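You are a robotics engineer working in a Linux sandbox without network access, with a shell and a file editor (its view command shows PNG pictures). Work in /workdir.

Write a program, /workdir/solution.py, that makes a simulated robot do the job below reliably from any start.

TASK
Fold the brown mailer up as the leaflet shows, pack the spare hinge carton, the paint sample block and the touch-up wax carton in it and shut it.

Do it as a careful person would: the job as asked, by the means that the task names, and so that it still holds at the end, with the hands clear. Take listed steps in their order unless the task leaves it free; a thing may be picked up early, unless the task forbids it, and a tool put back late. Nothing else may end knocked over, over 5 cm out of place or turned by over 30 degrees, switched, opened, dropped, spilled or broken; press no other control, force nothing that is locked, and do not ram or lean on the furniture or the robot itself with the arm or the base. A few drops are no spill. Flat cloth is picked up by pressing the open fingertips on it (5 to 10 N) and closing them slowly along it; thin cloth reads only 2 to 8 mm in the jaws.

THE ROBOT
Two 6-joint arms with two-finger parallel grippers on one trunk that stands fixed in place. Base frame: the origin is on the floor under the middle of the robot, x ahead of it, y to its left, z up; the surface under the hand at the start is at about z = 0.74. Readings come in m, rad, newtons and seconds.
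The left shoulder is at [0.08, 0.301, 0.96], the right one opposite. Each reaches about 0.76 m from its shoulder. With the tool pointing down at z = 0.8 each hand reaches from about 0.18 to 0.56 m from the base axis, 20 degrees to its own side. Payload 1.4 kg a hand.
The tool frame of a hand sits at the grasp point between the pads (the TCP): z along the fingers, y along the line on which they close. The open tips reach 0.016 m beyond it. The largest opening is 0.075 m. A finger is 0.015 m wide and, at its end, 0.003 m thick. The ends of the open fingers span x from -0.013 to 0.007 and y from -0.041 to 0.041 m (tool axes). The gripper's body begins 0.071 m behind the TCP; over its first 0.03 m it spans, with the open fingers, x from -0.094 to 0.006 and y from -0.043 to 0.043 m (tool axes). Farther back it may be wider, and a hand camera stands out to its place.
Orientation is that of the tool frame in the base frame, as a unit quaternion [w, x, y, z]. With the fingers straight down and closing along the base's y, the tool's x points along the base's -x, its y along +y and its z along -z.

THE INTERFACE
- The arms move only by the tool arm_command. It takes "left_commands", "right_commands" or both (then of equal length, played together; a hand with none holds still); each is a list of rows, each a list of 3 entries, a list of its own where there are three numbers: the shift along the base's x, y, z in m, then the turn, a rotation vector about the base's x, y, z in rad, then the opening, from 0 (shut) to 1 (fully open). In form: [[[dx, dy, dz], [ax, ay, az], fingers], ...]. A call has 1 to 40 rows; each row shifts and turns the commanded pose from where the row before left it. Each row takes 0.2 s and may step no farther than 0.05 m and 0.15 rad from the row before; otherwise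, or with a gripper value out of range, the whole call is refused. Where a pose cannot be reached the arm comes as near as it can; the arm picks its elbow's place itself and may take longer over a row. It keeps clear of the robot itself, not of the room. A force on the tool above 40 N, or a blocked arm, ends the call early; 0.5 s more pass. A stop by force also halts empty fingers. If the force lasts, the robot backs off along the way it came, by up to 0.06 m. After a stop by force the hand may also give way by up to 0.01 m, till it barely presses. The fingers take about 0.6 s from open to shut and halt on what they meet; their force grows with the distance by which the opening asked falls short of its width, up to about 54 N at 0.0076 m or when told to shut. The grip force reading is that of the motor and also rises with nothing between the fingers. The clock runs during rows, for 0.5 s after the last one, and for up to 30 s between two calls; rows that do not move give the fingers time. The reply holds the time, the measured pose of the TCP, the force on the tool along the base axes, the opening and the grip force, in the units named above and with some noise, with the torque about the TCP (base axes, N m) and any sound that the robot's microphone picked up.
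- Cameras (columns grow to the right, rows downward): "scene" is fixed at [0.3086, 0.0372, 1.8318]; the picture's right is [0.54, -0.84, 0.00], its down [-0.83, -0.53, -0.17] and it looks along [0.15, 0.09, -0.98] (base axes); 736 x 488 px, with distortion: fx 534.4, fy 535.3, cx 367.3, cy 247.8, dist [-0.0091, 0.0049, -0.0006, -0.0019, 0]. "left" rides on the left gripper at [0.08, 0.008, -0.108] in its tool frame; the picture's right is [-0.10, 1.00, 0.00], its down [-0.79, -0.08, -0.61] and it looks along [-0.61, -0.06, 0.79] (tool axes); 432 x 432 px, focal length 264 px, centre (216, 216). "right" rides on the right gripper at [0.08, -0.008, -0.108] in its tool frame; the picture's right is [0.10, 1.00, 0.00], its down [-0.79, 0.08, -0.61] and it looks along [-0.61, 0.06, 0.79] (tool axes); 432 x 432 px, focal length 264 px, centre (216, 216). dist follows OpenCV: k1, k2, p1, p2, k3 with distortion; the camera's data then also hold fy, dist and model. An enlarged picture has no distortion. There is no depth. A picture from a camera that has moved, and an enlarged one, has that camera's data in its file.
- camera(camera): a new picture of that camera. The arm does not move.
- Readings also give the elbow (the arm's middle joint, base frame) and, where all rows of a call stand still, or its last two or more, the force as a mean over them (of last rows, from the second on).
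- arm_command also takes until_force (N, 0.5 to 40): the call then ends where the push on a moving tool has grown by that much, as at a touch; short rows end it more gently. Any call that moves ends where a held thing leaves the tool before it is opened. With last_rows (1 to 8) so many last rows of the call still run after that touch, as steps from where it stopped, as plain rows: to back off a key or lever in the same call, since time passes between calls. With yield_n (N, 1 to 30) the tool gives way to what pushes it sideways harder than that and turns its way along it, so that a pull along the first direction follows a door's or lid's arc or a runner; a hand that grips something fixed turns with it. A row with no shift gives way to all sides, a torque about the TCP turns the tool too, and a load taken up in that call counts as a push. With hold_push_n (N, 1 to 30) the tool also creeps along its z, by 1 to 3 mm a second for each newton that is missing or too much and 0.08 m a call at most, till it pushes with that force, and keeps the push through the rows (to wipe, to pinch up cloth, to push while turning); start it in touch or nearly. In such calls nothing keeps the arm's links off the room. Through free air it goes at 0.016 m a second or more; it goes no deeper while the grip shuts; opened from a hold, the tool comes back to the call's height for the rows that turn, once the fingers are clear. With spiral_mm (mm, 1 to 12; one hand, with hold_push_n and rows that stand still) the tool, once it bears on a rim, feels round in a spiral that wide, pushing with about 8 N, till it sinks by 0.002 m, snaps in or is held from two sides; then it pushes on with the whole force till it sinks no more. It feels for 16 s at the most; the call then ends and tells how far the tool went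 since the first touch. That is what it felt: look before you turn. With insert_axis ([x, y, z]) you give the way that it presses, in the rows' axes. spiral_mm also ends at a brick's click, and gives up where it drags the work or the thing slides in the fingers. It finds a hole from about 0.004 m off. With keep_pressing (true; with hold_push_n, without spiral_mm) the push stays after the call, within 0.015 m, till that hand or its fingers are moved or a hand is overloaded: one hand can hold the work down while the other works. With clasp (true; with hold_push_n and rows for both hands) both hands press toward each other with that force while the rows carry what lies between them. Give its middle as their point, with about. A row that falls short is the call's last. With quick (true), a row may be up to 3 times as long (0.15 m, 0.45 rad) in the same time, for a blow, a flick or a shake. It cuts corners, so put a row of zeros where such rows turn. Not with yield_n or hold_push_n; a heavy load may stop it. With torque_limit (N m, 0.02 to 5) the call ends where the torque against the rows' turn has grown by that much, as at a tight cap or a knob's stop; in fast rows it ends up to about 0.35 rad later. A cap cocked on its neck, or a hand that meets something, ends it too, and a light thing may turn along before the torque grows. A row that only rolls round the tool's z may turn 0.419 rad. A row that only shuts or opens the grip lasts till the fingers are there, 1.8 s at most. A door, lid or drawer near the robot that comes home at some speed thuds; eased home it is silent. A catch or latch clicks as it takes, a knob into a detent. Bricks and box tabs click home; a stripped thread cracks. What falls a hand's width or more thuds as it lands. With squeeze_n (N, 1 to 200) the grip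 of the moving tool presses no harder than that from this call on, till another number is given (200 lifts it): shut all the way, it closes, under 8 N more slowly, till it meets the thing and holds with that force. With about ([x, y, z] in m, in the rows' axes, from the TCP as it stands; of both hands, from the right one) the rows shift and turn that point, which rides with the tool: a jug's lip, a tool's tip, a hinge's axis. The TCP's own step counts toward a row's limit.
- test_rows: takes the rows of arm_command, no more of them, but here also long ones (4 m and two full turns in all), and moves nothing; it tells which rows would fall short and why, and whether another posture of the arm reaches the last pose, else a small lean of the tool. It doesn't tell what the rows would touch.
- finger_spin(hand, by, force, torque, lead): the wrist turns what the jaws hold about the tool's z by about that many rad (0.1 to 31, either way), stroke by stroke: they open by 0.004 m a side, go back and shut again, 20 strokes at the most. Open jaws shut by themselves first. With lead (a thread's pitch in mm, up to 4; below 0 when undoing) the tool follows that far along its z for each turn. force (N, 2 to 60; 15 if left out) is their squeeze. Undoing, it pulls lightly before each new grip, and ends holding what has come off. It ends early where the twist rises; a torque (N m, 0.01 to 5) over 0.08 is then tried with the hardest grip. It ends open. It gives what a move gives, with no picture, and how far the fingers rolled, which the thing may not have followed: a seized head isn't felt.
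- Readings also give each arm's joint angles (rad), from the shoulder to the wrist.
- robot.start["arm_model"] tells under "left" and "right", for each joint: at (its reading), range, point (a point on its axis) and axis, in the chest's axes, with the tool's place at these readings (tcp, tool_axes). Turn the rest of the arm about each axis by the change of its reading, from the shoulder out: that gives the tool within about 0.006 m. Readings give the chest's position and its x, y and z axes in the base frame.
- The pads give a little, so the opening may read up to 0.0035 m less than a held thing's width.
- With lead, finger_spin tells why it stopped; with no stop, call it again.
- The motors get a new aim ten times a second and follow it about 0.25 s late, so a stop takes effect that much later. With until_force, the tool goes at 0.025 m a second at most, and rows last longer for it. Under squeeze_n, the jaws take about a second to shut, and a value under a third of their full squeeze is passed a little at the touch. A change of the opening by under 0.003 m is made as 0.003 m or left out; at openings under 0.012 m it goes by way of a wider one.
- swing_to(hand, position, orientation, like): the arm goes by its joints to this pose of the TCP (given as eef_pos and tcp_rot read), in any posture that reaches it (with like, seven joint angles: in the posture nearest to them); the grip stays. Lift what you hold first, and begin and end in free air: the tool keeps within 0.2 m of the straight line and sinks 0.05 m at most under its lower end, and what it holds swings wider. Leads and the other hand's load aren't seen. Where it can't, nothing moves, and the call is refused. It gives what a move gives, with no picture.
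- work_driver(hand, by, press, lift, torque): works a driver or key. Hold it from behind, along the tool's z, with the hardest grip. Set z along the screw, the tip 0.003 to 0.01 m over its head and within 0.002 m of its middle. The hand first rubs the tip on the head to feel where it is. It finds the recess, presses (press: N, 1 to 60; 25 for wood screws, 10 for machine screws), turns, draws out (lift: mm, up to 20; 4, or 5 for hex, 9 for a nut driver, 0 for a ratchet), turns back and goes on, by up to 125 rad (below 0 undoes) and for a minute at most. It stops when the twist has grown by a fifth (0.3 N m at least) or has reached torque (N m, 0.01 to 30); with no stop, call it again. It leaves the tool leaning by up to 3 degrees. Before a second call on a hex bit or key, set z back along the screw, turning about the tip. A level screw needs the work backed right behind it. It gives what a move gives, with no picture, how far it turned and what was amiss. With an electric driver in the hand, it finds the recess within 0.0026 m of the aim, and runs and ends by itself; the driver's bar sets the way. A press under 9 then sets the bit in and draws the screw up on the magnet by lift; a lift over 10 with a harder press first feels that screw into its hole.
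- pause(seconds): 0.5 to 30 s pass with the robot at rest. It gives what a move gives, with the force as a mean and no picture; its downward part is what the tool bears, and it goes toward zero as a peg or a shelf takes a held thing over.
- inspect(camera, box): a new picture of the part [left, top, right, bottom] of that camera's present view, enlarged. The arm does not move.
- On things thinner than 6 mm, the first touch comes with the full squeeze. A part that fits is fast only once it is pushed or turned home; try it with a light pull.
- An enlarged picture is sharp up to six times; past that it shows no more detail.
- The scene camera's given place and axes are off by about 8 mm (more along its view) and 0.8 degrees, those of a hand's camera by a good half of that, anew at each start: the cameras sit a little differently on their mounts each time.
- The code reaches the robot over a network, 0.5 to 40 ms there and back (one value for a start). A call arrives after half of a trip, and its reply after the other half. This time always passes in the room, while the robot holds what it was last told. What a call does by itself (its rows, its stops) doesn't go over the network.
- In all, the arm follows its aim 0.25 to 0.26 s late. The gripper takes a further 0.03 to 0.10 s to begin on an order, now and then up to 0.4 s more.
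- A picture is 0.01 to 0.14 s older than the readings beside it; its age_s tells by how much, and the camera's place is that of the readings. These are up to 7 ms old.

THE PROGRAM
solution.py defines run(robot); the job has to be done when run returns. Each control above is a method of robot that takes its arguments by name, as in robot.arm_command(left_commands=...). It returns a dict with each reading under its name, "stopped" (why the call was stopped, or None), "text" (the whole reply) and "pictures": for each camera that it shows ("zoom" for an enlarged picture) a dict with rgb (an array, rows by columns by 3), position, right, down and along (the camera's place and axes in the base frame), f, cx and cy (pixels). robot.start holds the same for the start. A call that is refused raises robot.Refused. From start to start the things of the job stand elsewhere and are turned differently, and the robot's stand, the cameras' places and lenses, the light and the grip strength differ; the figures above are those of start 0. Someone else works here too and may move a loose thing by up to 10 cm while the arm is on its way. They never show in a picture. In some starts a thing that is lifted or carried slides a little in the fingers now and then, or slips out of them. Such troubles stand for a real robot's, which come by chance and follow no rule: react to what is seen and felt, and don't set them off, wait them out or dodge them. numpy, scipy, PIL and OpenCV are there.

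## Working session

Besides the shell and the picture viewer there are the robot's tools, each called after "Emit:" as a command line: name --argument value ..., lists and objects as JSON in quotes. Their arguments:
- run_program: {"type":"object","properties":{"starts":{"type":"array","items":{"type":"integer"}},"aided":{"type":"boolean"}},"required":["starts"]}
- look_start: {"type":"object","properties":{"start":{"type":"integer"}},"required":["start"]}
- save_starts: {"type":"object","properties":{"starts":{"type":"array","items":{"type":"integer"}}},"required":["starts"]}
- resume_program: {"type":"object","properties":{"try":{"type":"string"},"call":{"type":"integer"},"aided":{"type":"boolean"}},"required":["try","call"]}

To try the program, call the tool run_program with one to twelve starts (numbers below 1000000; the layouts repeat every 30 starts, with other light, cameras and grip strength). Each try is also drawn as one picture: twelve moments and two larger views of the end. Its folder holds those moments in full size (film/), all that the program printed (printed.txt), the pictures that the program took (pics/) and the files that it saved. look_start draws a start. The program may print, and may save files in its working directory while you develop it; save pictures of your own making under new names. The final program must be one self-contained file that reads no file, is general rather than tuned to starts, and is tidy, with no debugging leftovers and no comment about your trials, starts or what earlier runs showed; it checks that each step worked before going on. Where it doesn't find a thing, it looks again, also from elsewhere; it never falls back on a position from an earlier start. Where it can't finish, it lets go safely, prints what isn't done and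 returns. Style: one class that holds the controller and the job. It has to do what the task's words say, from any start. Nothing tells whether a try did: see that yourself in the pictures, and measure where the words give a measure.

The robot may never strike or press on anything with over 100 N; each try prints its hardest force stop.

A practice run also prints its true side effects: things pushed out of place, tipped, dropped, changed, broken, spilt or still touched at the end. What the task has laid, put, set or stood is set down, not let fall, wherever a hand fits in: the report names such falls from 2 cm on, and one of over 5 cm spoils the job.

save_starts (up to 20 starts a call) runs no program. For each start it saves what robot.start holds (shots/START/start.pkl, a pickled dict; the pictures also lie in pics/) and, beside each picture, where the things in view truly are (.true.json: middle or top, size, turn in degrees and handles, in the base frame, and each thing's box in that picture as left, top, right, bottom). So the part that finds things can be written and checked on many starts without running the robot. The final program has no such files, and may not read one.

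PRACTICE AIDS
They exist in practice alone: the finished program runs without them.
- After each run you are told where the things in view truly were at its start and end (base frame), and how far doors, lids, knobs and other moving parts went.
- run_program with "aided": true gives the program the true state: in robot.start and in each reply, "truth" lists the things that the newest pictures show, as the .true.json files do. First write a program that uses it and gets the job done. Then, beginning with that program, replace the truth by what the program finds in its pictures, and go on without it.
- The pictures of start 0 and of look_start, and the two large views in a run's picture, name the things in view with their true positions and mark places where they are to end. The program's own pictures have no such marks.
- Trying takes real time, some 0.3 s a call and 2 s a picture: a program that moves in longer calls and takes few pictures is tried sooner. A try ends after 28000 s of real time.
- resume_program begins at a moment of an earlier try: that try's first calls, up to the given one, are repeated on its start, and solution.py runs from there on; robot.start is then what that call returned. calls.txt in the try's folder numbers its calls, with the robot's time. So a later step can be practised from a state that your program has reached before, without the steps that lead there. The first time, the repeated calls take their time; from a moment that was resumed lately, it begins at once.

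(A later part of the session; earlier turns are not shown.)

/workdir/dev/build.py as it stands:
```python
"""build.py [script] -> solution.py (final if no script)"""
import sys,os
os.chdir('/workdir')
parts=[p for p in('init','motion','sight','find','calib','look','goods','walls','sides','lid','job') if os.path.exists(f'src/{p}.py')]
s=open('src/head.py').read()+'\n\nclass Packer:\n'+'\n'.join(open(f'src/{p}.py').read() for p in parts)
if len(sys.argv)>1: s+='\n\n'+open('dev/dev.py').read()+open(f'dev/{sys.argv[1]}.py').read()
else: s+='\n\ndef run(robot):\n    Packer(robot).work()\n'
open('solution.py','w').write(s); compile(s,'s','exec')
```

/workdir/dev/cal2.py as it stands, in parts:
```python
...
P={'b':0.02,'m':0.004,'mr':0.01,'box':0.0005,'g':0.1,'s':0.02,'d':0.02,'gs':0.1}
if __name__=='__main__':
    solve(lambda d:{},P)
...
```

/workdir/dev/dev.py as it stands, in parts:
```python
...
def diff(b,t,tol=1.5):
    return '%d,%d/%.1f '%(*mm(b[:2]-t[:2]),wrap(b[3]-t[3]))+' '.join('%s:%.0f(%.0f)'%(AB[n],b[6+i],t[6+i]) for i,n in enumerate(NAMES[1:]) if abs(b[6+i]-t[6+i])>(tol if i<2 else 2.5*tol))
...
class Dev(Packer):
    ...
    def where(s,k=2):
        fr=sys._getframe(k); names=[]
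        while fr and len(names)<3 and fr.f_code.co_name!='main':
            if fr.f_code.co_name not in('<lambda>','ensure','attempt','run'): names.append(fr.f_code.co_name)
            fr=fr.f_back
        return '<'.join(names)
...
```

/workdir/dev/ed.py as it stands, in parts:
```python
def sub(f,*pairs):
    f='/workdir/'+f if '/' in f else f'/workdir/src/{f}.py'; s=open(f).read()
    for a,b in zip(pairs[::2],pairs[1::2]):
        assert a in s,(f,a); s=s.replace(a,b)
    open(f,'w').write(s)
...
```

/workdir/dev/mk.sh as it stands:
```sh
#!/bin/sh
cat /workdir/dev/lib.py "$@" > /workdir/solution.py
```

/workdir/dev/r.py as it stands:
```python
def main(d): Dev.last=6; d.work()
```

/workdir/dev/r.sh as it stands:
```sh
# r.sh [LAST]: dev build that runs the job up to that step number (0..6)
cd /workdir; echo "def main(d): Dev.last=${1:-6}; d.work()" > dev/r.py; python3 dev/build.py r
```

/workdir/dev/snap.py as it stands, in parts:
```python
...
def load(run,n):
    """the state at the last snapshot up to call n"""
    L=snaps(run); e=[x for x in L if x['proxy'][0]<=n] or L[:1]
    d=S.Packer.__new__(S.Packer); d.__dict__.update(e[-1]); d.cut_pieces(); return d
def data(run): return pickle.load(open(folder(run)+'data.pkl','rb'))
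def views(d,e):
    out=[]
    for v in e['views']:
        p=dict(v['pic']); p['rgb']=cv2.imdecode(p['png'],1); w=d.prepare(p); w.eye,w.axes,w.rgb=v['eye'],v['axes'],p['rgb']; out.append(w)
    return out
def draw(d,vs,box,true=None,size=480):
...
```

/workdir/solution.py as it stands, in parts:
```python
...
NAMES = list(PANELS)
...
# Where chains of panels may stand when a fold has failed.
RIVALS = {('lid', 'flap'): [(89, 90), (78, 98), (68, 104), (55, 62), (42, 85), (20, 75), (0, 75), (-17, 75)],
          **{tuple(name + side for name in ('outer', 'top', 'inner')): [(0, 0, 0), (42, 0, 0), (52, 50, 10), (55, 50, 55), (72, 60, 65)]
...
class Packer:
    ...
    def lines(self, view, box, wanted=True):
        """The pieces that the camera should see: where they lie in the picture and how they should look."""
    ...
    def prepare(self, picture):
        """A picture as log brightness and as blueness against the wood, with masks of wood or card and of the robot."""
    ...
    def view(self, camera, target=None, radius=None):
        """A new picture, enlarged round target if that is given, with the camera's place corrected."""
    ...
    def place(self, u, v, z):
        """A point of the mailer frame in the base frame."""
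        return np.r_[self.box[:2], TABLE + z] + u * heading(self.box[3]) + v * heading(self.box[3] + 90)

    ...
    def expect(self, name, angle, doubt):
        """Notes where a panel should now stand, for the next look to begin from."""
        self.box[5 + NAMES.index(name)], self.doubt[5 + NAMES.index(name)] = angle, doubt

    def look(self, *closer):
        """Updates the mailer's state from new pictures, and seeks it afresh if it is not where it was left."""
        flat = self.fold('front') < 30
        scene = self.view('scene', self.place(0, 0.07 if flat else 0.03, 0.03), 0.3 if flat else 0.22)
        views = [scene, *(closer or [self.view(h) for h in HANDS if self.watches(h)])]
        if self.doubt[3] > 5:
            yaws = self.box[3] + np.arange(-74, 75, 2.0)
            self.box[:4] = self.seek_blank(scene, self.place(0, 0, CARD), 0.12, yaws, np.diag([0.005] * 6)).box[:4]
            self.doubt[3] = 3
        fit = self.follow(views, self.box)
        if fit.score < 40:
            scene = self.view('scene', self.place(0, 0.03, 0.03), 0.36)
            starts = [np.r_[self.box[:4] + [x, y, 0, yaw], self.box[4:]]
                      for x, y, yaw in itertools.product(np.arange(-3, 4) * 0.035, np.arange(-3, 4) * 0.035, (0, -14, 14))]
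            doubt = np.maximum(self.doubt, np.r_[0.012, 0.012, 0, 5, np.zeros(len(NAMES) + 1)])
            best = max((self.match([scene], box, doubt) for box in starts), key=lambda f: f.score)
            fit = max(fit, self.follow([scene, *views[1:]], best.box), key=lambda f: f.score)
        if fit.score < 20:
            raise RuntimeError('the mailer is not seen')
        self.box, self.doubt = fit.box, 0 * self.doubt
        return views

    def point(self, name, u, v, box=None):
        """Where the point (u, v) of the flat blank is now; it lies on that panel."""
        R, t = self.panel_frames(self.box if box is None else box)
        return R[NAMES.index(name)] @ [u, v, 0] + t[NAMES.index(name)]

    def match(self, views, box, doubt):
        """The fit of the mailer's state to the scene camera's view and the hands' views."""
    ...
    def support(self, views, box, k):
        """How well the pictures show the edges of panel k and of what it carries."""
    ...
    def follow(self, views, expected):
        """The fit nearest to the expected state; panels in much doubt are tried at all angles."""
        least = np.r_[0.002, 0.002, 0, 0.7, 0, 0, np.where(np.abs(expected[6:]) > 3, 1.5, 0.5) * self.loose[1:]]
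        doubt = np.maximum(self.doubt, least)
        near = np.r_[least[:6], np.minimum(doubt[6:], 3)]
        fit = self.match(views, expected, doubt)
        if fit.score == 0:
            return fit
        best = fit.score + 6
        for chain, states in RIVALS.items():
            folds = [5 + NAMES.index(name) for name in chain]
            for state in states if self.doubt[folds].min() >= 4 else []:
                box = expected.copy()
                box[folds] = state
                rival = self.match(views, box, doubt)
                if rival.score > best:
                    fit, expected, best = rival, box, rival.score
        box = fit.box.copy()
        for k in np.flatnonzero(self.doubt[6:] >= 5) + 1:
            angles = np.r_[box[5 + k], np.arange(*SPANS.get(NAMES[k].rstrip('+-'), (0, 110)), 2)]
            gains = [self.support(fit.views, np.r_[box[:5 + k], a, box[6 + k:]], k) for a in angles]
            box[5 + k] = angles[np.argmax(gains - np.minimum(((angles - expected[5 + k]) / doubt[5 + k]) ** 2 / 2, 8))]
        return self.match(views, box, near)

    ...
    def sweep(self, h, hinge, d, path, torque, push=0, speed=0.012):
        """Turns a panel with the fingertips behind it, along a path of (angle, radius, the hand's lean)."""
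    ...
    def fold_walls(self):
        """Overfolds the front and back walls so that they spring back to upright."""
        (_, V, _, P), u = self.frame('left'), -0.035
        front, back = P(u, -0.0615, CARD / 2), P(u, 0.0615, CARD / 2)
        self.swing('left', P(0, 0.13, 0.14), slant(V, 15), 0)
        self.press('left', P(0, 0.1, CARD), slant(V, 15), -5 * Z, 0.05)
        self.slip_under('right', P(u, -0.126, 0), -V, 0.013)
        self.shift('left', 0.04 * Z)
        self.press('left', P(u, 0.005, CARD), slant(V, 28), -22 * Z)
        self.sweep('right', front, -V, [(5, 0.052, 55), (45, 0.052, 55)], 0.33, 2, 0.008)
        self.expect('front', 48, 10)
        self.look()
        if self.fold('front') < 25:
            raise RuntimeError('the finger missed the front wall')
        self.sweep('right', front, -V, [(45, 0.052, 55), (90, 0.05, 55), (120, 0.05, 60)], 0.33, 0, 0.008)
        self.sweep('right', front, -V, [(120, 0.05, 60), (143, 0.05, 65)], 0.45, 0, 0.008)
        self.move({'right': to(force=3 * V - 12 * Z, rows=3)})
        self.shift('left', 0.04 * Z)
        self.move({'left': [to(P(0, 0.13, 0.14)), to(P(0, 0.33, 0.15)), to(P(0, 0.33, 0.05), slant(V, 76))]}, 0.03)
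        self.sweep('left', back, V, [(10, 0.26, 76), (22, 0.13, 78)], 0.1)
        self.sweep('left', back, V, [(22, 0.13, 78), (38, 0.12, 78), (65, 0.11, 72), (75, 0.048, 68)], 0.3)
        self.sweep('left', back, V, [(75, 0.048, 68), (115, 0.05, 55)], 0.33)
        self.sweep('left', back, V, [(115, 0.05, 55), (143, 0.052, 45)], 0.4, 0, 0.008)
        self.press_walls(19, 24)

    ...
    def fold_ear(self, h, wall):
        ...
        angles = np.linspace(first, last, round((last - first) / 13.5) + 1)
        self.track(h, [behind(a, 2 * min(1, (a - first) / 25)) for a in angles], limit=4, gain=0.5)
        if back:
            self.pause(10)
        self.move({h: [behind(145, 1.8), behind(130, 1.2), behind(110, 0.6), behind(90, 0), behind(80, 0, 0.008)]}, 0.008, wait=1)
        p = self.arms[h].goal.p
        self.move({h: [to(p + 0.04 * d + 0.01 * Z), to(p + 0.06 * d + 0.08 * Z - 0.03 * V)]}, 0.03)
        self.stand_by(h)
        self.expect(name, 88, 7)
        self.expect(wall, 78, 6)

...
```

View /tmp/a.png

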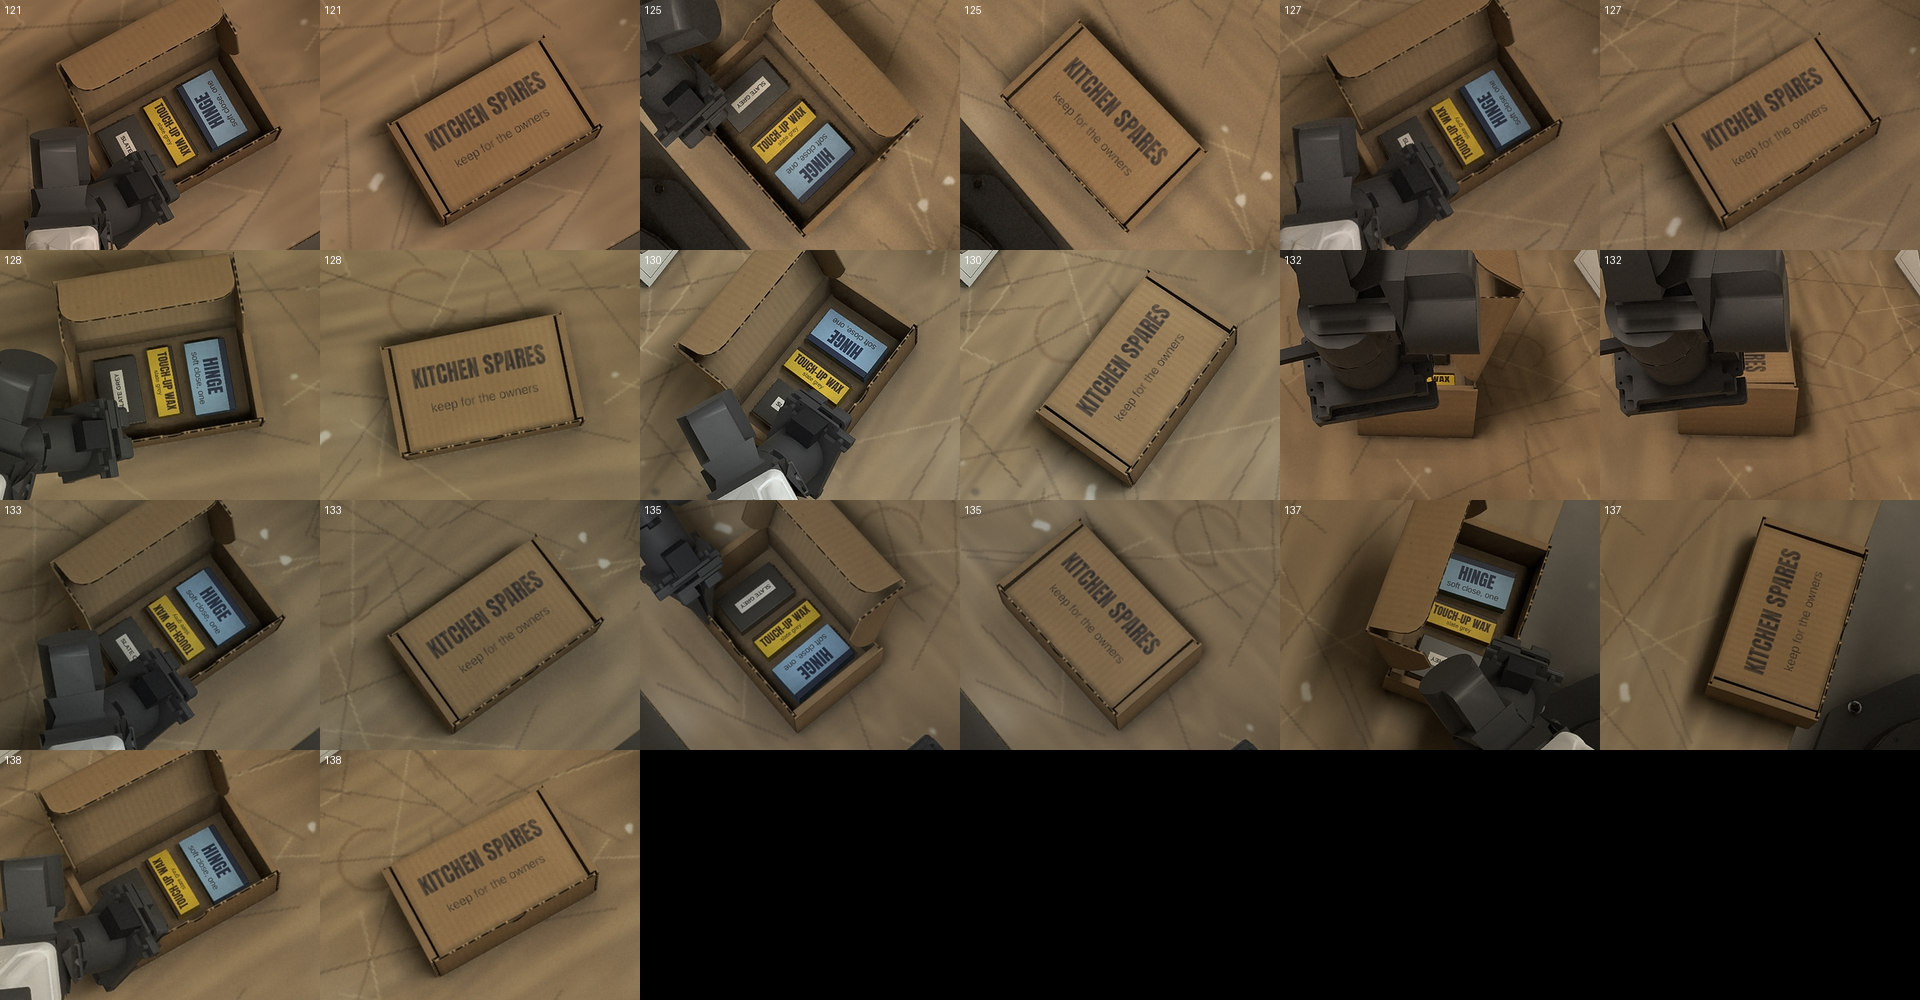

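```bash
cd /workdir && ls runs/130_start132 runs/130_start132/film; cat runs/130_start132/printed.txt; ls runs/130_start132/pics | tail -24 | grep png; cat dev/m2.py; cat src/init.py; grep -n "def view" -A32 src/*.py | cut -c1-170
```

```text
runs/130_start132:
calls.txt
film
film.png
pics
printed.txt
solution.py

runs/130_start132/film:
00_0s.png
01_41s.png
02_96s.png
03_142s.png
04_177s.png
05_255s.png
06_405s.png
07_566s.png
08_697s.png
09_817s.png
10_1007s.png
11_1120s.png
The mailer is folded, packed and shut.
576_right.png
588_zoom.png
589_right.png
608_zoom.png
609_right.png
630_zoom.png
631_right.png
656_zoom.png
657_left.png
673_zoom.png
674_left.png
675_right.png
"""m2.py cols width RUN_START/pic ... -> /tmp/a.png"""
import sys,glob
from PIL import Image,ImageDraw
cols,w=int(sys.argv[1]),int(sys.argv[2]); fs=[]; run=None
for a in sys.argv[3:]:
    if '/' in a: r,a=a.split('/'); r,s=r.split('_'); run='/workdir/runs/%03d_start%s'%(int(r),s)
    fs+=sorted(glob.glob(f'{run}/film/*{a[1:]}*.png') if a[0]=='f' else glob.glob(f'{run}/pics/{a}*.png'))
ims=[Image.open(f).convert('RGB') for f in fs]
ims=[im.resize((w,w*im.height//im.width),Image.LANCZOS) for im in ims]; h=max(im.height for im in ims)
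W=Image.new('RGB',(w*cols,h*((len(ims)+cols-1)//cols)))
for i,(im,f) in enumerate(zip(ims,fs)):
    im=im.point(lambda v:min(255,int(255*(v/220)**0.85)))
    ImageDraw.Draw(im).text((3,3),f.split('/')[-3]+' '+f.split('/')[-1][:-4],fill=(255,255,0)); W.paste(im,((i%cols)*w,(i//cols)*h))
W.save('/tmp/a.png'); print(len(fs),W.size)
    """The controller and the job."""

    def __init__(self, robot):
        self.robot, self.reading = robot, robot.start
        self.clicks, self.calibrated, self.carried, self.holder = 0, False, None, None
        self.locked, self.spans, self.pressed = {}, {}, False
        self.arms = {h: self.build_arm(h) for h in HANDS}
        self.errors = np.zeros(12 * len(CAMERAS) + 6)
        self.stand = np.zeros(3)
        self.box, self.table, self.rng = None, None, np.random.default_rng(0)
        self.doubt, self.loose, self.goods = np.zeros(len(NAMES) + 5), np.zeros(len(NAMES)), {}
        self.cut_pieces()
        self.scene = self.prepare(robot.start['pictures']['scene'])
        for h in HANDS:
            self.take_pose(h)
            self.arms[h].sent = self.measured(h)
src/calib.py:56:    def viewpoints(self, h, count):
src/calib.py-57-        """Varied postures from which the hand's camera sees the blank, the highest first."""
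src/calib.py-58-        rng, found = np.random.default_rng(0), []
src/calib.py-59-        for _ in range(1500):
src/calib.py-60-            R = lean(heading(rng.uniform(0, 360)), rng.uniform(0, 60), heading(rng.uniform(0, 360)))
src/calib.py-61-            sight = R @ unit([-0.33, 0, 1])
src/calib.py-62-            p = self.place(*rng.uniform(-0.07, 0.07, 2) + [0, 0.04], 0) - rng.uniform(0.22, 0.36) * sight - R @ EYE
src/calib.py-63-            if sight[2] < -0.55 and self.free_air(p, R, 0.06) and (p - 0.25 * R[:, 2]) @ outward(h) > -0.05 and len(found) < 6 * count:
src/calib.py-64-                q = self.posture(h, p, R, 0.15)
src/calib.py-65-                found += [] if q is None else [(p[2] - sight[2] / 5, q)]
src/calib.py-66-        rest = [q for _, q in sorted(found, key=lambda f: f[0])]
src/calib.py-67-        chosen = rest[-1:]
src/calib.py-68-        while rest and len(chosen) < count:
src/calib.py-69-            chosen.append(max(rest, key=lambda q: min(np.linalg.norm(q - c) for c in chosen)))
src/calib.py-70-        for i in range(1, len(chosen)):
src/calib.py-71-            chosen[i:] = sorted(chosen[i:], key=lambda q: np.abs(q - chosen[i - 1]).max())
src/calib.py-72-        return chosen
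src/calib.py-73-
src/calib.py-74-    def find_blank(self):
src/calib.py-75-        """Looks for the flat blank anywhere on the table; returns the scene camera's shot of it."""
src/calib.py-76-        for x, y, span in ((0.45, 0, 0.28), (0.45, 0.15, 0.17), (0.45, -0.15, 0.17)):
src/calib.py-77-            centre = np.array([x, y, TABLE + CARD])
src/calib.py-78-            view = self.view('scene', centre, span + 0.15)
src/calib.py-79-            spread = np.diag([0.004, 0.004, 0.015, 0.002, 0.002, 0.015])
src/calib.py-80-            spread[:, 3:5] += 0.015 * np.array([np.r_[np.cross(a, view.eye - centre), a] for a in (X, Y)]).T
src/calib.py-81-            fit = self.seek_blank(view, centre, span, np.arange(0, 360, 2.0), spread)
src/calib.py-82-            if fit.score > 25:
src/calib.py-83-                self.box = fit.box
src/calib.py-84-                shot = self.shoot_blank(self.view('scene', self.place(0, 0.07, 0), 0.28), np.eye(len(self.errors)) * 1e-4, True)
src/calib.py-85-                if shot:
src/calib.py-86-                    return shot
src/calib.py-87-        raise RuntimeError('the flat mailer is not found')
src/calib.py-88-
--
src/find.py:3:    def view(self, camera, target=None, radius=None):
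src/find.py-4-        """A new picture, enlarged round target if that is given, with the camera's place corrected."""
src/find.py-5-        if target is None:
src/find.py-6-            picture = self.robot.camera(camera=camera)['pictures'][camera]
src/find.py-7-        else:
src/find.py-8-            whole = self.view(camera) if camera in HANDS else self.scene
src/find.py-9-            eye, axes = (whole.eye, whole.axes) if camera in HANDS else self.true_eye(camera, 0, 0, whole.eye, whole.axes, self.errors)[:2]
src/find.py-10-            local, size = (target - eye) @ axes, whole.shade.shape[::-1]
src/find.py-11-            half = np.minimum(whole.f * radius / local[2], np.array(size) / 2)
src/find.py-12-            middle = np.clip(whole.f * local[:2] / local[2] + whole.centre, half, size - half)
src/find.py-13-            box = [int(x) for x in (*(middle - half), *(middle + half))]
src/find.py-14-            picture = self.robot.inspect(camera=camera, box=box)['pictures']['zoom']
src/find.py-15-        view = self.prepare(picture)
src/find.py-16-        read = (self.joint_readings(camera), self.joints(camera) - self.arms[camera].offset) if camera in HANDS else (0, 0)
src/find.py-17-        view.given = camera, *read, view.eye, view.axes
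src/find.py-18-        view.eye, view.axes = self.true_eye(*view.given, self.errors)[:2]
src/find.py-19-        return view
src/find.py-20-
src/find.py-21-    @staticmethod
src/find.py-22-    def plan(view, image, centre, size, step, yaw=0):
src/find.py-23-        """The image on the level plane through centre, size cells wide: columns run along yaw, rows square to it."""
src/find.py-24-        a, b = step * heading(yaw), step * heading(yaw + 90)
src/find.py-25-        lens = np.array([[view.f, 0, view.centre[0] - 0.5], [0, view.f, view.centre[1] - 0.5], [0, 0, 1]])
src/find.py-26-        H = lens @ view.axes.T @ np.stack([a, b, centre - size // 2 * (a + b) - view.eye], 1)
src/find.py-27-        ahead = H[2, 0] * np.arange(size) + H[2, 1] * np.arange(size)[:, None] + H[2, 2] > 0
src/find.py-28-        flat = cv2.warpPerspective(image.astype(np.float32), H, (size, size), flags=cv2.INTER_LINEAR | cv2.WARP_INVERSE_MAP)
src/find.py-29-        flat[~ahead] = 0
src/find.py-30-        return flat
src/find.py-31-
src/find.py-32-    def survey(self):
src/find.py-33-        """Finds the table's near edge and the foot of what stands behind the work."""
src/find.py-34-        view, step, size = self.view('scene'), 0.005, 320
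src/find.py-35-        bare = self.plan(view, view.wood, np.array([0.5, 0, TABLE]), size, step) > 0.5
```

```bash
cd /workdir && ls runs | tail -60 | tr '\n' ' '; ls runs/*/data.pkl | wc -l; grep -n "LOOK" runs/131_start120/log.txt | cut -c1-200 | head -30; cat runs/130_start120/pics/271_right.json; cat runs/130_start120/pics/270_zoom.json
```

```text
121_start4 121_start6 122_start10 122_start11 122_start12 122_start13 122_start3 122_start4 122_start7 122_start9 123_start12 124_start12 125_start12 126_start0 126_start1 126_start14 126_start15 126_start16 126_start17 126_start18 126_start5 126_start7 126_start8 127_start14 128_start14 128_start16 128_start19 128_start20 128_start21 128_start22 128_start23 128_start24 128_start25 128_start26 129_start32 129_start33 129_start34 129_start36 129_start39 129_start44 129_start46 129_start49 129_start56 129_start57 129_start58 129_start59 130_start120 130_start121 130_start125 130_start127 130_start128 130_start130 130_start131 130_start132 130_start133 130_start135 130_start137 130_start138 131_start120 131_start131 53
43:#80 LOOK0 s s184 0s 0,0/-0.1  |  @430,126/-92
57:#101 LOOK1 s s191 0s 1,-1/0.3  |  @428,126/-92
69:#114 LOOK2 s s188 0s 1,-1/0.3  |  @428,126/-92
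83:#126 LOOK3 s s187 3s 1,0/0.6  |  @378,-26/-45
92:#134 LOOK4 s s187 3s 2,0/0.7  |  @387,-71/-17
101:#142 LOOK5 s s182 3s 1,1/-0.2  |  @425,-81/-5
113:#155 LOOK6 sl s251 1s 1,0/-0.2  | L=10? @425,-80/-5
122:#165 LOOK7 slr s375 1s 1,0/-0.3  | BW=10? L=14 @425,-80/-5
133:#176 LOOK8 s s111 0s 1,1/0.7  | FW=48 BW=9 L=13 @425,-80/-6
149:#195 LOOK9 slr s166 2s 1,0/0.0  | FW=90 BW=89 FE-=-19 BE-=-18 FE+=-19 BE+=-18 @426,-76/-5
162:#206 LOOK10 s s135 0s 1,-1/0.6  | FW=87? BW=85? FE-=-19? BE-=-18? FE+=-19? BE+=-18? @416,-15/-60
171:#214 LOOK11 s s149 0s 1,-1/0.3  | FW=86? BW=84? FE-=-19? BE-=-18? FE+=-19? BE+=-18? @416,-15/-92
197:#241 LOOK12 sr s250 1s 0,-1/0.3  | FW=86 BW=74 FE-=-19 BE-=-18 FE+=-19 BE+=94 @416,-15/-92
219:#263 LOOK13 sr s262 1s 0,-1/0.3  | FW=75 BW=74 FE-=-19 BE-=-18 FE+=91 BE+=94 @416,-15/-92
246:#291 LOOK14 sl s269 1s 1,0/-0.1  | FW=75 BW=73 FE-=-19 BE-=93 FE+=91 BE+=94 @416,-16/-92
268:#313 LOOK15 sl s257 1s 1,-1/-0.1  | FW=73 BW=73 FE-=91 BE-=93 FE+=91 BE+=94 @416,-15/-92
291:#334 LOOK16 sr s234 1s 1,-1/0.6  | FW=87 BW=74 FE-=91 BE-=93 FE+=89 BE+=94 O+=38? T+=1? I+=1 @419,-10/-92
294:#339 LOOK17 sr s196 0s 1,0/0.6  | FW=87 BW=74 FE-=91 BE-=93 FE+=89 BE+=94 O+=38? T+=1 I+=1 @419,-10/-92
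300:#347 LOOK18 sr s147 0s 1,1/0.7  | FW=87 BW=87 L=2 FE-=91 BE-=93 FE+=89 BE+=94? O+=38? T+=1 I+=1 @419,-10/-92
319:#367 LOOK19 slr s429 1s 1,0/-0.1 T+:86(80) I+:92(100) | FW=88? BW=88? L=2? FE-=90 BE-=93? FE+=90 BE+=90 O+=90 T+=80 I+=100 @417,-14/-91
326:#376 LOOK20 slr s443 1s 1,-1/0.7 T+:88(93) I+:92(86) | FW=88? BW=88? L=1? FE-=90 BE-=93 FE+=90 BE+=90? O+=90 T+=93 I+=86 @420,-14/-90
345:#394 LOOK21 sl s194 1s 1,0/0.7  | FW=88 BW=88 L=-1 FE-=90 BE-=93 O-=39? T-=1? I-=1 FE+=90 BE+=90 O+=90 T+=93 I+=86 @415,-23/-91
363:#414 LOOK22 slr s408 1s 1,-1/0.4 T-:86(80) I-:94(100) | FW=89? BW=89? L=-1? FE-=90 BE-=90 O-=90 T-=80 I-=100 FE+=90 BE+=90? O+=90 T+=93 I+=86 @416,-19/-91
370:#423 LOOK23 slr s416 1s 1,0/0.2 T-:87(94) I-:93(86) | FW=89? BW=89? FE-=90 BE-=90 O-=90 T-=94 I-=86 FE+=90 BE+=90? O+=90 T+=93 I+=86 @419,-19/-93
{"position": [0.2353, -0.323, 0.9698], "right": [-0.2212, 0.7791, 0.5865], "down": [0.6168, -0.3542, 0.7029], "along": [0.7555, 0.5172, -0.4022], "f": 263.7, "cx": 216.0, "cy": 216.0, "age_s": 0.042}{"position": [0.3143, -0.1267, 1.8], "right": [0.8051, -0.5931, 0.0], "down": [-0.5726, -0.7773, -0.2605], "along": [0.1545, 0.2098, -0.9655], "f": 1153.1, "cx": 327.3, "cy": 124.6, "age_s": 0.119}
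```

```bash
cd /workdir && cat > dev/ear1.py <<'EOF'
"""support of ears, folded and not, right after an ear step"""
import sys,time,json; sys.path.insert(0,'/workdir/dev')
from snap import *
from PIL import Image
from multiprocessing import Pool
def swap(d,v,e_pic,path):
    j=json.load(open(path+'.json')); j['rgb']=np.array(Image.open(path+'.png').convert('RGB'))
    old=d.prepare({**e_pic,'rgb':cv2.imdecode(e_pic['png'],1)}); w=d.prepare(j)
    Q=v.axes@old.axes.T; w.eye=w.eye+(v.eye-old.eye); w.axes=Q@w.axes; w.rgb=j['rgb']; return w
def report(d,vs,e,name,tag):
    k=S.NAMES.index(name); d.box,d.doubt,d.loose=e['box'].copy(),e['doubt'].copy(),e['loose']
    d.expect(name,88,7); d.expect(name.split()[0],78,6)
    f=d.follow(vs,d.box); A=np.arange(-45,110,2)
    g=np.array([d.support(f.views,np.r_[f.box[:5+k],a,f.box[6+k:]],k) for a in A])
    at=d.support(f.views,f.box,k); n=[int(sum(len(d.lines(v,f.box,d.carries[d.owner,k]>0).piece) for v in [w])) for w in f.views]
    lo=A<70
    return '%s %-11s true %4.0f got %4.0f sup %5.1f n%s  bestlow %5.1f at %d'%(tag,name,e['true'][5+k],f.box[5+k],at,n,g[lo].max(),A[lo][g[lo].argmax()])
def one(run):
    out=[]
    try: D=data(run); d=load(run,9999)
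    except Exception as x: return []
    for i,e in enumerate(D):
        if 'loose' not in e: continue
        for name in S.EARS:
            if e['doubt'][5+S.NAMES.index(name)]==7:
                vs=views(d,e); out.append(report(d,vs,e,name,'P %-7s %2d'%(run,i)))
                o='front'+name[4:]
                if name.startswith('back') and e['true'][5+S.NAMES.index(o)]<30: out.append(report(d,vs,e,o,'N %-7s %2d'%(run,i)))
    return out
if __name__=='__main__':
    D=data('131_120'); d=load('131_120',9999); e=D[12]; vs=views(d,e)
    ws=[swap(d,v,p['pic'],'/workdir/runs/130_start120/pics/'+n) for v,p,n in zip(vs,e['views'],('270_zoom','271_right'))]
    print(report(d,ws,e,'back ear+','F'))
    f=d.follow(ws,d.box); cv2.imwrite('/tmp/a.png',draw(d,ws,f.box,size=700)); print(S.diff(f.box,0*f.box))
    if len(sys.argv)>1:
        runs=['%d_%s'%(int(p.split('/')[-2][:3]),p.split('/')[-2][9:]) for p in sorted(glob.glob('/workdir/runs/1[23]*/data.pkl'))]
        with Pool(4) as P: L=sum(P.map(one,runs),[])
        open('/tmp/ear.txt','w').write('\n'.join(L)+'\n')
EOF
nproc; sh dev/r.sh; time python3 dev/ear1.py all; cp keep/sol129.py solution.py; wc -l /tmp/ear.txt; grep ^P /tmp/ear.txt | sort -k11,11n | head -14; echo; grep ^N /tmp/ear.txt | sort -k9,9nr | head -14
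```

```text
2
F back ear+   true   94 got   93 sup   5.8 n[8, 11]  bestlow  11.3 at -21
403,-5/-89.8 FW:87(0) BW:81(0) FE-:-22(-0) BE-:-21(-0) FE+:-24(-0) BE+:93(0)
168 /tmp/ear.txt
P 131_131 15 front ear-  true   92 got   91 sup  13.7 n[6, 11]  bestlow   3.0 at -3
P 122_13  17 front ear-  true   91 got   91 sup  14.3 n[6, 11]  bestlow   3.6 at -3
P 121_2   13 back ear+   true   98 got   99 sup  14.5 n[11, 11]  bestlow   4.5 at -3
P 122_13  14 back ear+   true   91 got   91 sup  15.0 n[11, 11]  bestlow   4.2 at -1
P 121_2   16 front ear-  true   91 got   91 sup  15.1 n[6, 11]  bestlow   6.2 at -3
P 121_6   19 front ear-  true   90 got   90 sup  15.2 n[6, 11]  bestlow   4.3 at -3
P 126_18  16 front ear-  true   92 got   92 sup  15.2 n[6, 11]  bestlow   5.0 at -3
P 128_22  15 front ear+  true   90 got   90 sup  15.2 n[6, 11]  bestlow   9.9 at -3
P 126_17  15 back ear+   true  100 got  101 sup  15.4 n[8, 11]  bestlow   2.9 at -1
P 128_19  23 front ear-  true   92 got   92 sup  15.5 n[6, 11]  bestlow   8.1 at -3
P 126_0   16 front ear-  true   91 got   90 sup  15.6 n[6, 11]  bestlow   3.2 at -3
P 122_10  11 back ear+   true   97 got   98 sup  15.7 n[11, 11]  bestlow   2.9 at -3
P 126_1   17 front ear-  true   91 got   91 sup  15.7 n[6, 11]  bestlow   4.0 at -3
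P 128_20  19 front ear-  true   93 got   92 sup  15.7 n[6, 11]  bestlow   3.2 at -3

N 126_1   16 front ear-  true  -18 got   94 sup   4.2 n[6, 11]  bestlow  11.0 at -19
N 131_120 12 front ear+  true  -19 got   94 sup   4.2 n[6, 11]  bestlow  12.0 at -19
N 126_18  15 front ear-  true  -20 got   84 sup   2.1 n[6, 11]  bestlow   8.6 at -21
N 126_1   14 front ear+  true  -18 got  -18 sup  13.1 n[6, 8]  bestlow  12.8 at -19
N 128_22  14 front ear+  true  -18 got  -18 sup  14.0 n[6, 8]  bestlow  13.9 at -19
N 128_22  16 front ear-  true  -18 got  -18 sup  11.0 n[6, 11]  bestlow  10.4 at -19
N 131_120 14 front ear-  true  -19 got  -19 sup  12.8 n[9, 11]  bestlow  12.8 at -19
N 126_18  13 front ear+  true  -20 got  -20 sup  17.0 n[8, 8]  bestlow  16.3 at -19
N 126_8   14 front ear+  true  -20 got  -20 sup  14.3 n[6, 8]  bestlow  14.0 at -21
N 126_8   16 front ear-  true  -20 got  -20 sup  11.8 n[6, 11]  bestlow  10.6 at -19
N 128_21  14 front ear-  true  -20 got  -20 sup  14.1 n[6, 11]  bestlow  13.3 at -19
N 128_24  20 front ear+  true  -20 got  -20 sup  15.2 n[6, 8]  bestlow  14.8 at -21
N 128_24  22 front ear-  true  -20 got  -20 sup  15.5 n[8, 11]  bestlow  15.0 at -21
N 122_9   17 front ear-  true  -21 got  -21 sup  18.2 n[11, 11]  bestlow  18.2 at -21
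real	3m15.641s
user	6m8.916s
sys	0m1.890s
```

```bash
cd /workdir && python3 - <<'EOF'
import re
P=[];N=[]
for l in open('/tmp/ear.txt'):
    m=re.search(r'true +(-?\d+) got +(-?\d+) sup +(-?[\d.]+) .*bestlow +(-?[\d.]+)',l); t,g,s,b=map(float,m.groups())
    (P if l[0]=='P' else N).append((round(s-b,1),l.strip()))
for x in sorted(P)[:8]: print(x)
print(len(P),len(N))
EOF
python3 dev/m2.py 3 640 130_132/f11 130_132/674 130_132/675
```

```text
(5.3, 'P 128_22  15 front ear+  true   90 got   90 sup  15.2 n[6, 11]  bestlow   9.9 at -3')
(7.2, 'P 126_15  21 front ear-  true   91 got   91 sup  16.0 n[6, 11]  bestlow   8.8 at -3')
(7.4, 'P 126_8   15 front ear+  true   90 got   91 sup  16.3 n[6, 11]  bestlow   8.9 at -3')
(7.4, 'P 128_19  23 front ear-  true   92 got   92 sup  15.5 n[6, 11]  bestlow   8.1 at -3')
(7.5, 'P 126_18  13 back ear+   true   96 got   97 sup  18.2 n[11, 11]  bestlow  10.7 at -3')
(8.4, 'P 122_3   15 front ear-  true   93 got   92 sup  17.1 n[6, 11]  bestlow   8.7 at -3')
(8.9, 'P 121_2   16 front ear-  true   91 got   91 sup  15.1 n[6, 11]  bestlow   6.2 at -3')
(9.1, 'P 126_8   17 front ear-  true   92 got   92 sup  16.4 n[6, 11]  bestlow   7.3 at -1')
112 56
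3 (1920, 640)
```

View /tmp/a.png

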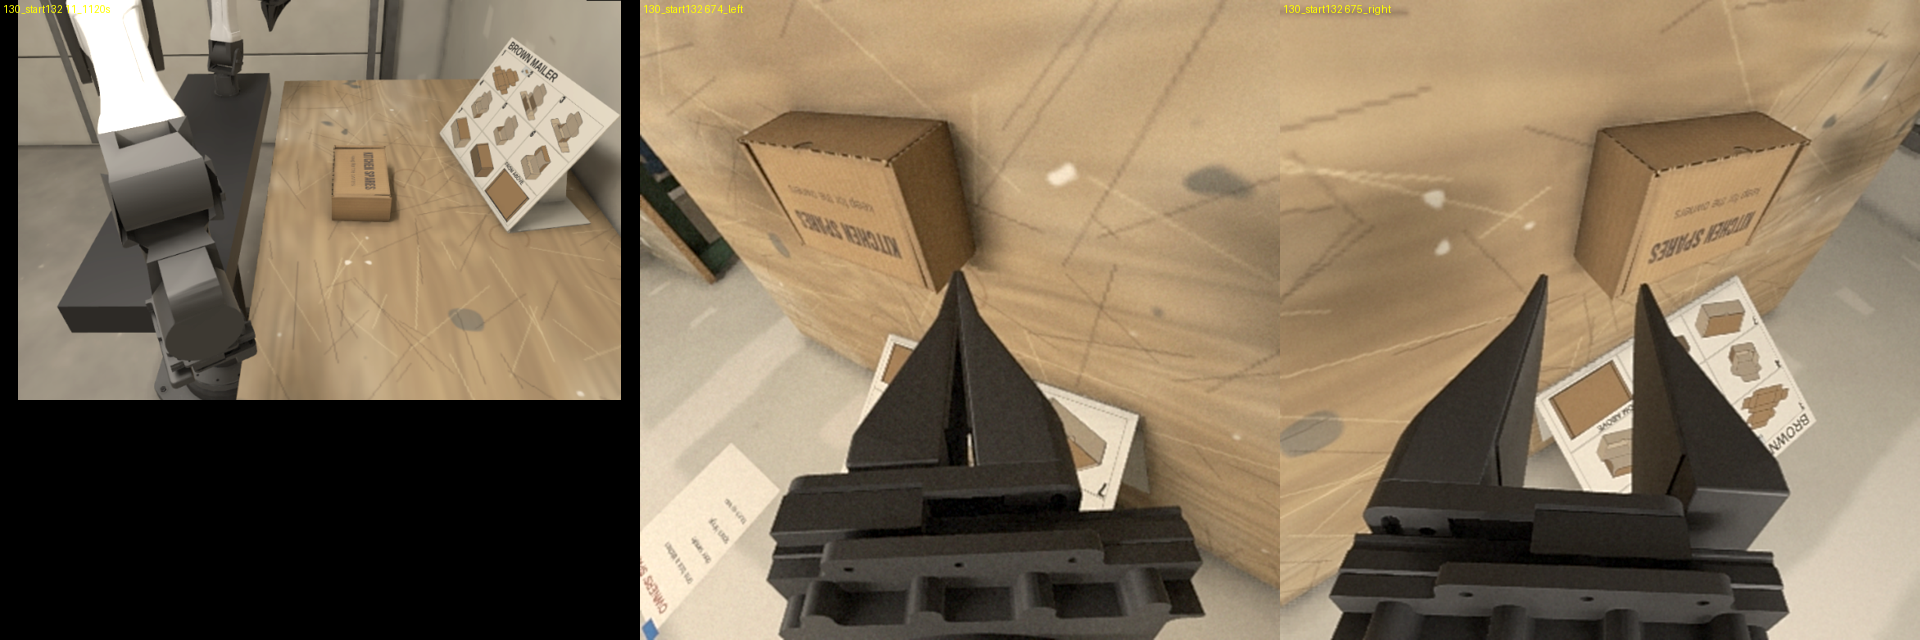

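```bash
cd /workdir && grep -n "expect(" src/lid.py src/goods.py | cut -c1-150; cat dev/ed.py; cat > /tmp/e.py <<'EOF'
import sys; sys.path.insert(0,'dev')
from ed import *
sub('walls',"""        self.sweep('left', back, V, [(22, 0.13, 78), (38, 0.12, 78), (65, 0.11, 72), (75, 0.048, 68)], 0.3)
""","""        self.sweep('left', back, V, [(22, 0.13, 78), (33, 0.13, 78), (39, 0.1, 76), (44, 0.07, 72)], 0.2)
        self.sweep('left', back, V, [(44, 0.07, 72), (58, 0.05, 68), (75, 0.048, 68)], 0.3, 0, 0.008)
""")
sub('sides',"self.expect(name, 88, 7)","self.expect(name, 88, 70)")
sub('look',"""        doubt = np.maximum(self.doubt, least)
        near = np.r_[least[:6], np.minimum(doubt[6:], 3)]
        fit = self.match(views, expected, doubt)
""","""        doubt = np.maximum(self.doubt, least)
        wide, near = np.where(doubt > 45, 7, doubt), np.r_[least[:6], np.minimum(doubt[6:], 3)]
        fit = self.match(views, expected, wide)
""","rival = self.match(views, box, doubt)","rival = self.match(views, box, wide)")
EOF
python3 /tmp/e.py; cat > dev/ear2.py <<'EOF'
import sys; sys.path.insert(0,'/workdir/dev')
from ear1 import *
def rep(d,vs,e,name,tag):
    k=S.NAMES.index(name); d.box,d.doubt,d.loose=e['box'].copy(),e['doubt'].copy(),e['loose']
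    for n in S.EARS:
        if d.doubt[5+S.NAMES.index(n)]==7: d.doubt[5+S.NAMES.index(n)]=70
    d.expect(name,88,70); d.expect(name.split()[0],78,6)
    f=d.follow(vs,d.box); return '%s %-11s true %4.0f got %4.0f %s'%(tag,name,e['true'][5+k],f.box[5+k],'BAD' if abs(e['true'][5+k]-f.box[5+k])>3 else '')
import ear1; ear1.report=rep
if __name__=='__main__':
    D=data('131_120'); d=load('131_120',9999); e=D[12]; vs=views(d,e)
    ws=[swap(d,v,p['pic'],'/workdir/runs/130_start120/pics/'+n) for v,p,n in zip(vs,e['views'],('270_zoom','271_right'))]
    print(rep(d,ws,e,'back ear+','F'))
    runs=['%d_%s'%(int(p.split('/')[-2][:3]),p.split('/')[-2][9:]) for p in sorted(glob.glob('/workdir/runs/1[23]*/data.pkl'))]
    with Pool(2) as P: L=sum(P.map(ear1.one,runs),[])
    print(len(L)); print('\n'.join(l for l in L if 'BAD' in l))
EOF
sh dev/r.sh; time python3 dev/ear2.py; cp keep/sol129.py solution.py
```

```text
src/lid.py:43:        self.expect('wing' + SIDE[h], 50, 10)
src/lid.py:44:        self.expect('lid', self.fold('lid'), 5)
src/lid.py:65:        self.expect('wing' + SIDE[h], 88, 8)
src/lid.py:66:        self.expect('lid', self.fold('lid'), 6)
src/lid.py:89:        self.expect('flap', 82, 10)
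src/lid.py:90:        self.expect('lid', -18, 10)
src/lid.py:113:        self.expect('lid', 158 - self.fold('back'), 6)
src/lid.py:114:        self.expect('flap', 125, 12)
src/lid.py:148:        self.expect('lid', 178 - self.fold('back'), 6)
src/lid.py:149:        self.expect('flap', 90, 5)
src/lid.py:171:        self.expect('lid', -15, 12)
src/lid.py:172:        self.expect('flap', self.fold('flap'), 12)
def sub(f,*pairs):
    f='/workdir/'+f if '/' in f else f'/workdir/src/{f}.py'; s=open(f).read()
    for a,b in zip(pairs[::2],pairs[1::2]):
        assert a in s,(f,a); s=s.replace(a,b)
    open(f,'w').write(s)
def method(f,text):
    """replaces or appends the methods in text"""
    import re
    f=f'/workdir/src/{f}.py'; s=open(f).read()
    split=lambda t:re.split(r'(?m)^(?<!@staticmethod\n)(?=    (?:def |@staticmethod|@property))',t.replace('@property\n','@property~'))
    name=lambda m:(re.search(r'def (\w+)',m) or [0,0])[1]
    old=split(s)
    for m in split(text.strip('\n')+'\n'):
        if not name(m): continue
        i=next((i for i,o in enumerate(old) if name(o)==name(m)),None)
        if i is None: old.append(m)
        else: old[i]=m
    open(f,'w').write('\n'.join(o.rstrip('\n')+'\n' for o in old if o.strip()).replace('@property~','@property\n'))
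def drop(f,*names):
    import re
    f=f'/workdir/src/{f}.py'; s=open(f).read()
    old=re.split(r'(?m)^(?<!@staticmethod\n)(?=    (?:def |@staticmethod|@property))',s.replace('@property\n','@property~'))
    open(f,'w').write('\n'.join(o.rstrip('\n')+'\n' for o in old if o.strip() and (re.search(r'def (\w+)',o) or [0,0])[1] not in names).replace('@property~','@property\n'))
F back ear+   true   94 got  -21 BAD
168

real	2m23.710s
user	4m40.367s
sys	0m1.292s
```

```bash
cd /workdir && cmp solution.py keep/sol129.py; cat > /tmp/e.py <<'EOF'
import sys; sys.path.insert(0,'dev')
from ed import *
sub('look',"wide, near = np.where(doubt > 45, 7, doubt), np.r_","wide, near = np.minimum(doubt, 15), np.r_")
sub('look',"""        if fit.score < 40:
            scene = self.view('scene', self.place(0, 0.03, 0.03), 0.36)
            starts = [np.r_[self.box[:4] + [x, y, 0, yaw], self.box[4:]]
                      for x, y, yaw in itertools.product(np.arange(-3, 4) * 0.035, np.arange(-3, 4) * 0.035, (0, -14, 14))]
            doubt = np.maximum(self.doubt, np.r_[0.012, 0.012, 0, 5, np.zeros(len(NAMES) + 1)])
            best = max((self.match([scene], box, doubt) for box in starts), key=lambda f: f.score)
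            fit = max(fit, self.follow([scene, *views[1:]], best.box), key=lambda f: f.score)
        if fit.score < 20:
            raise RuntimeError('the mailer is not seen')
        self.box, self.doubt = fit.box, 0 * self.doubt
        return views
""","""        if fit.score < 40:
            fit = max(fit, self.search(views[1:], 3, 1), key=lambda f: f.score)
        if fit.score < 20:
            fit = self.search(views[1:], 7, 3)
            if fit.score < 45:
                raise RuntimeError('the mailer is not seen')
        self.box, self.doubt = fit.box, 0 * self.doubt
        return views

    def search(self, views, shifts, turns):
        \"\"\"The best fit within so many steps of place and of yaw round where the mailer was left.\"\"\"
        grid, yaws = 0.035 * np.arange(-shifts, shifts + 1), 14 * np.arange(-turns, turns + 1)
        scene = self.view('scene', self.place(0, 0.03, 0.03), 0.255 + grid[-1])
        starts = [np.r_[self.box[:4] + [x, y, 0, yaw], self.box[4:]] for x, y, yaw in itertools.product(grid, grid, yaws)]
        doubt = np.maximum(self.doubt, np.r_[0.012, 0.012, 0, 5, np.zeros(len(NAMES) + 1)]).clip(0, 15)
        best = max((self.match([scene], box, doubt) for box in starts), key=lambda f: f.score)
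        return self.follow([scene, *views], best.box)
""")
sub('head',"""RIVALS = {('lid', 'flap'):""","""RIVALS = {('back', 'lid'): [(15, 70), (15, 90), (30, 60)],
          ('lid', 'flap'):""")
EOF
python3 /tmp/e.py; sh dev/r.sh; grep -n "LOOK" runs/131_start131/log.txt | cut -c1-170 | head -16; ls runs/130_start131/pics | grep png | sed -n '/^19/,$p' | tr '\n' ' '; echo; ls runs/130_start120/pics | grep png | tail -14 | tr '\n' ' '; cp keep/sol129.py solution.py
```

```text
44:#81 LOOK0 s s174 0s 0,0/0.0  |  @336,-181/-28
59:#103 LOOK1 s s173 0s 0,0/0.0  |  @336,-181/-28
71:#116 LOOK2 s s174 0s 0,0/0.0  |  @336,-181/-28
83:#129 LOOK3 s s173 0s 0,0/0.0  |  @336,-181/-28
97:#140 LOOK4 s s172 3s 1,0/-0.6  |  @374,-96/-4
106:#148 LOOK5 s s185 3s 1,0/0.1  |  @386,-80/-1
118:#161 LOOK6 sl s222 1s 1,-1/0.1 L:10(38) | L=38? @386,-79/-1
127:#171 LOOK7 slr s367 2s 1,0/0.0  | BW=11? L=15 @386,-79/-1
138:#182 LOOK8 s s103 0s 1,0/-0.3  | FW=50 BW=9 L=14 @385,-78/-1
154:#201 LOOK9 slr s164 2s 1,0/-0.8  | FW=92 BW=91 FE-=-25 BE-=-23 FE+=-25 BE+=-23 @386,-74/0
167:#212 LOOK10 s s129 0s 1,-1/-0.4  | FW=87? BW=88? FE-=-25? BE-=-23? FE+=-25? BE+=-23? @407,-10/-56
176:#220 LOOK11 s s159 0s 1,-1/0.3  | FW=86? BW=87? FE-=-25? BE-=-23? FE+=-25? BE+=-23? @400,-9/-92
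203:#248 LOOK12 sr s235 1s 0,0/0.4  | FW=86 BW=77 FE-=-25 BE-=-23 FE+=-25 BE+=91 @401,-9/-92
226:#271 LOOK13 sr s229 1s 0,0/0.3  | FW=78 BW=77 FE-=-25 BE-=-23 FE+=92 BE+=91 @401,-9/-92
254:#300 LOOK14 sl s201 1s 1,-1/0.2  | FW=78 BW=76 FE-=-25 BE-=95 FE+=92 BE+=91 @400,-8/-92
277:#323 LOOK15 sl s207 1s 1,-1/0.3  | FW=74 BW=76 FE-=92 BE-=95 FE+=92 BE+=91 @400,-8/-92
192_zoom.png 193_left.png 194_right.png 205_zoom.png 221_zoom.png 222_left.png 223_right.png 234_zoom.png 242_zoom.png 268_zoom.png 269_right.png 292_zoom.png 293_right.png 319_zoom.png 320_left.png 321_zoom.png 344_zoom.png 345_left.png 366_zoom.png 367_right.png 369_right.png 370_zoom.png 371_zoom.png 377_right.png 378_zoom.png 379_zoom.png 380_zoom.png 401_zoom.png 402_left.png 403_right.png 410_zoom.png 411_left.png 412_right.png 429_zoom.png 430_left.png 450_zoom.png 451_left.png 452_right.png 459_zoom.png 460_left.png 461_right.png 464_left.png 476_zoom.png 477_left.png 478_right.png 479_zoom.png 482_left.png 493_zoom.png 494_left.png 495_right.png 496_zoom.png 499_right.png 511_zoom.png 512_left.png 513_right.png 514_zoom.png 518_zoom.png 519_left.png 520_zoom.png 532_zoom.png 533_left.png 534_zoom.png 558_zoom.png 559_left.png 560_right.png 564_zoom.png 565_left.png 588_zoom.png 589_left.png 590_right.png 595_zoom.png 596_right.png 607_zoom.png 608_right.png 628_zoom.png 629_right.png 649_zoom.png 650_right.png 664_zoom.png 665_left.png 666_right.png 682_zoom.png 683_left.png 684_right.png 697_zoom.png 698_left.png 699_right.png 704_zoom.png 705_left.png 720_zoom.png 721_left.png 722_right.png 726_zoom.png 727_left.png 743_zoom.png 744_left.png 745_right.png 749_zoom.png 750_left.png 770_zoom.png 771_left.png 772_right.png 785_zoom.png 786_left.png 787_right.png 792_zoom.png 793_left.png 813_zoom.png 814_left.png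 815_right.png 822_zoom.png 823_left.png 824_right.png 829_zoom.png 830_left.png 846_zoom.png 847_left.png 848_right.png 852_zoom.png 853_left.png 871_zoom.png 872_left.png 873_right.png 
465_left.png 466_zoom.png 479_zoom.png 480_left.png 481_right.png 482_zoom.png 496_zoom.png 497_left.png 498_right.png 499_zoom.png 513_zoom.png 514_left.png 515_right.png 516_zoom.png 
```

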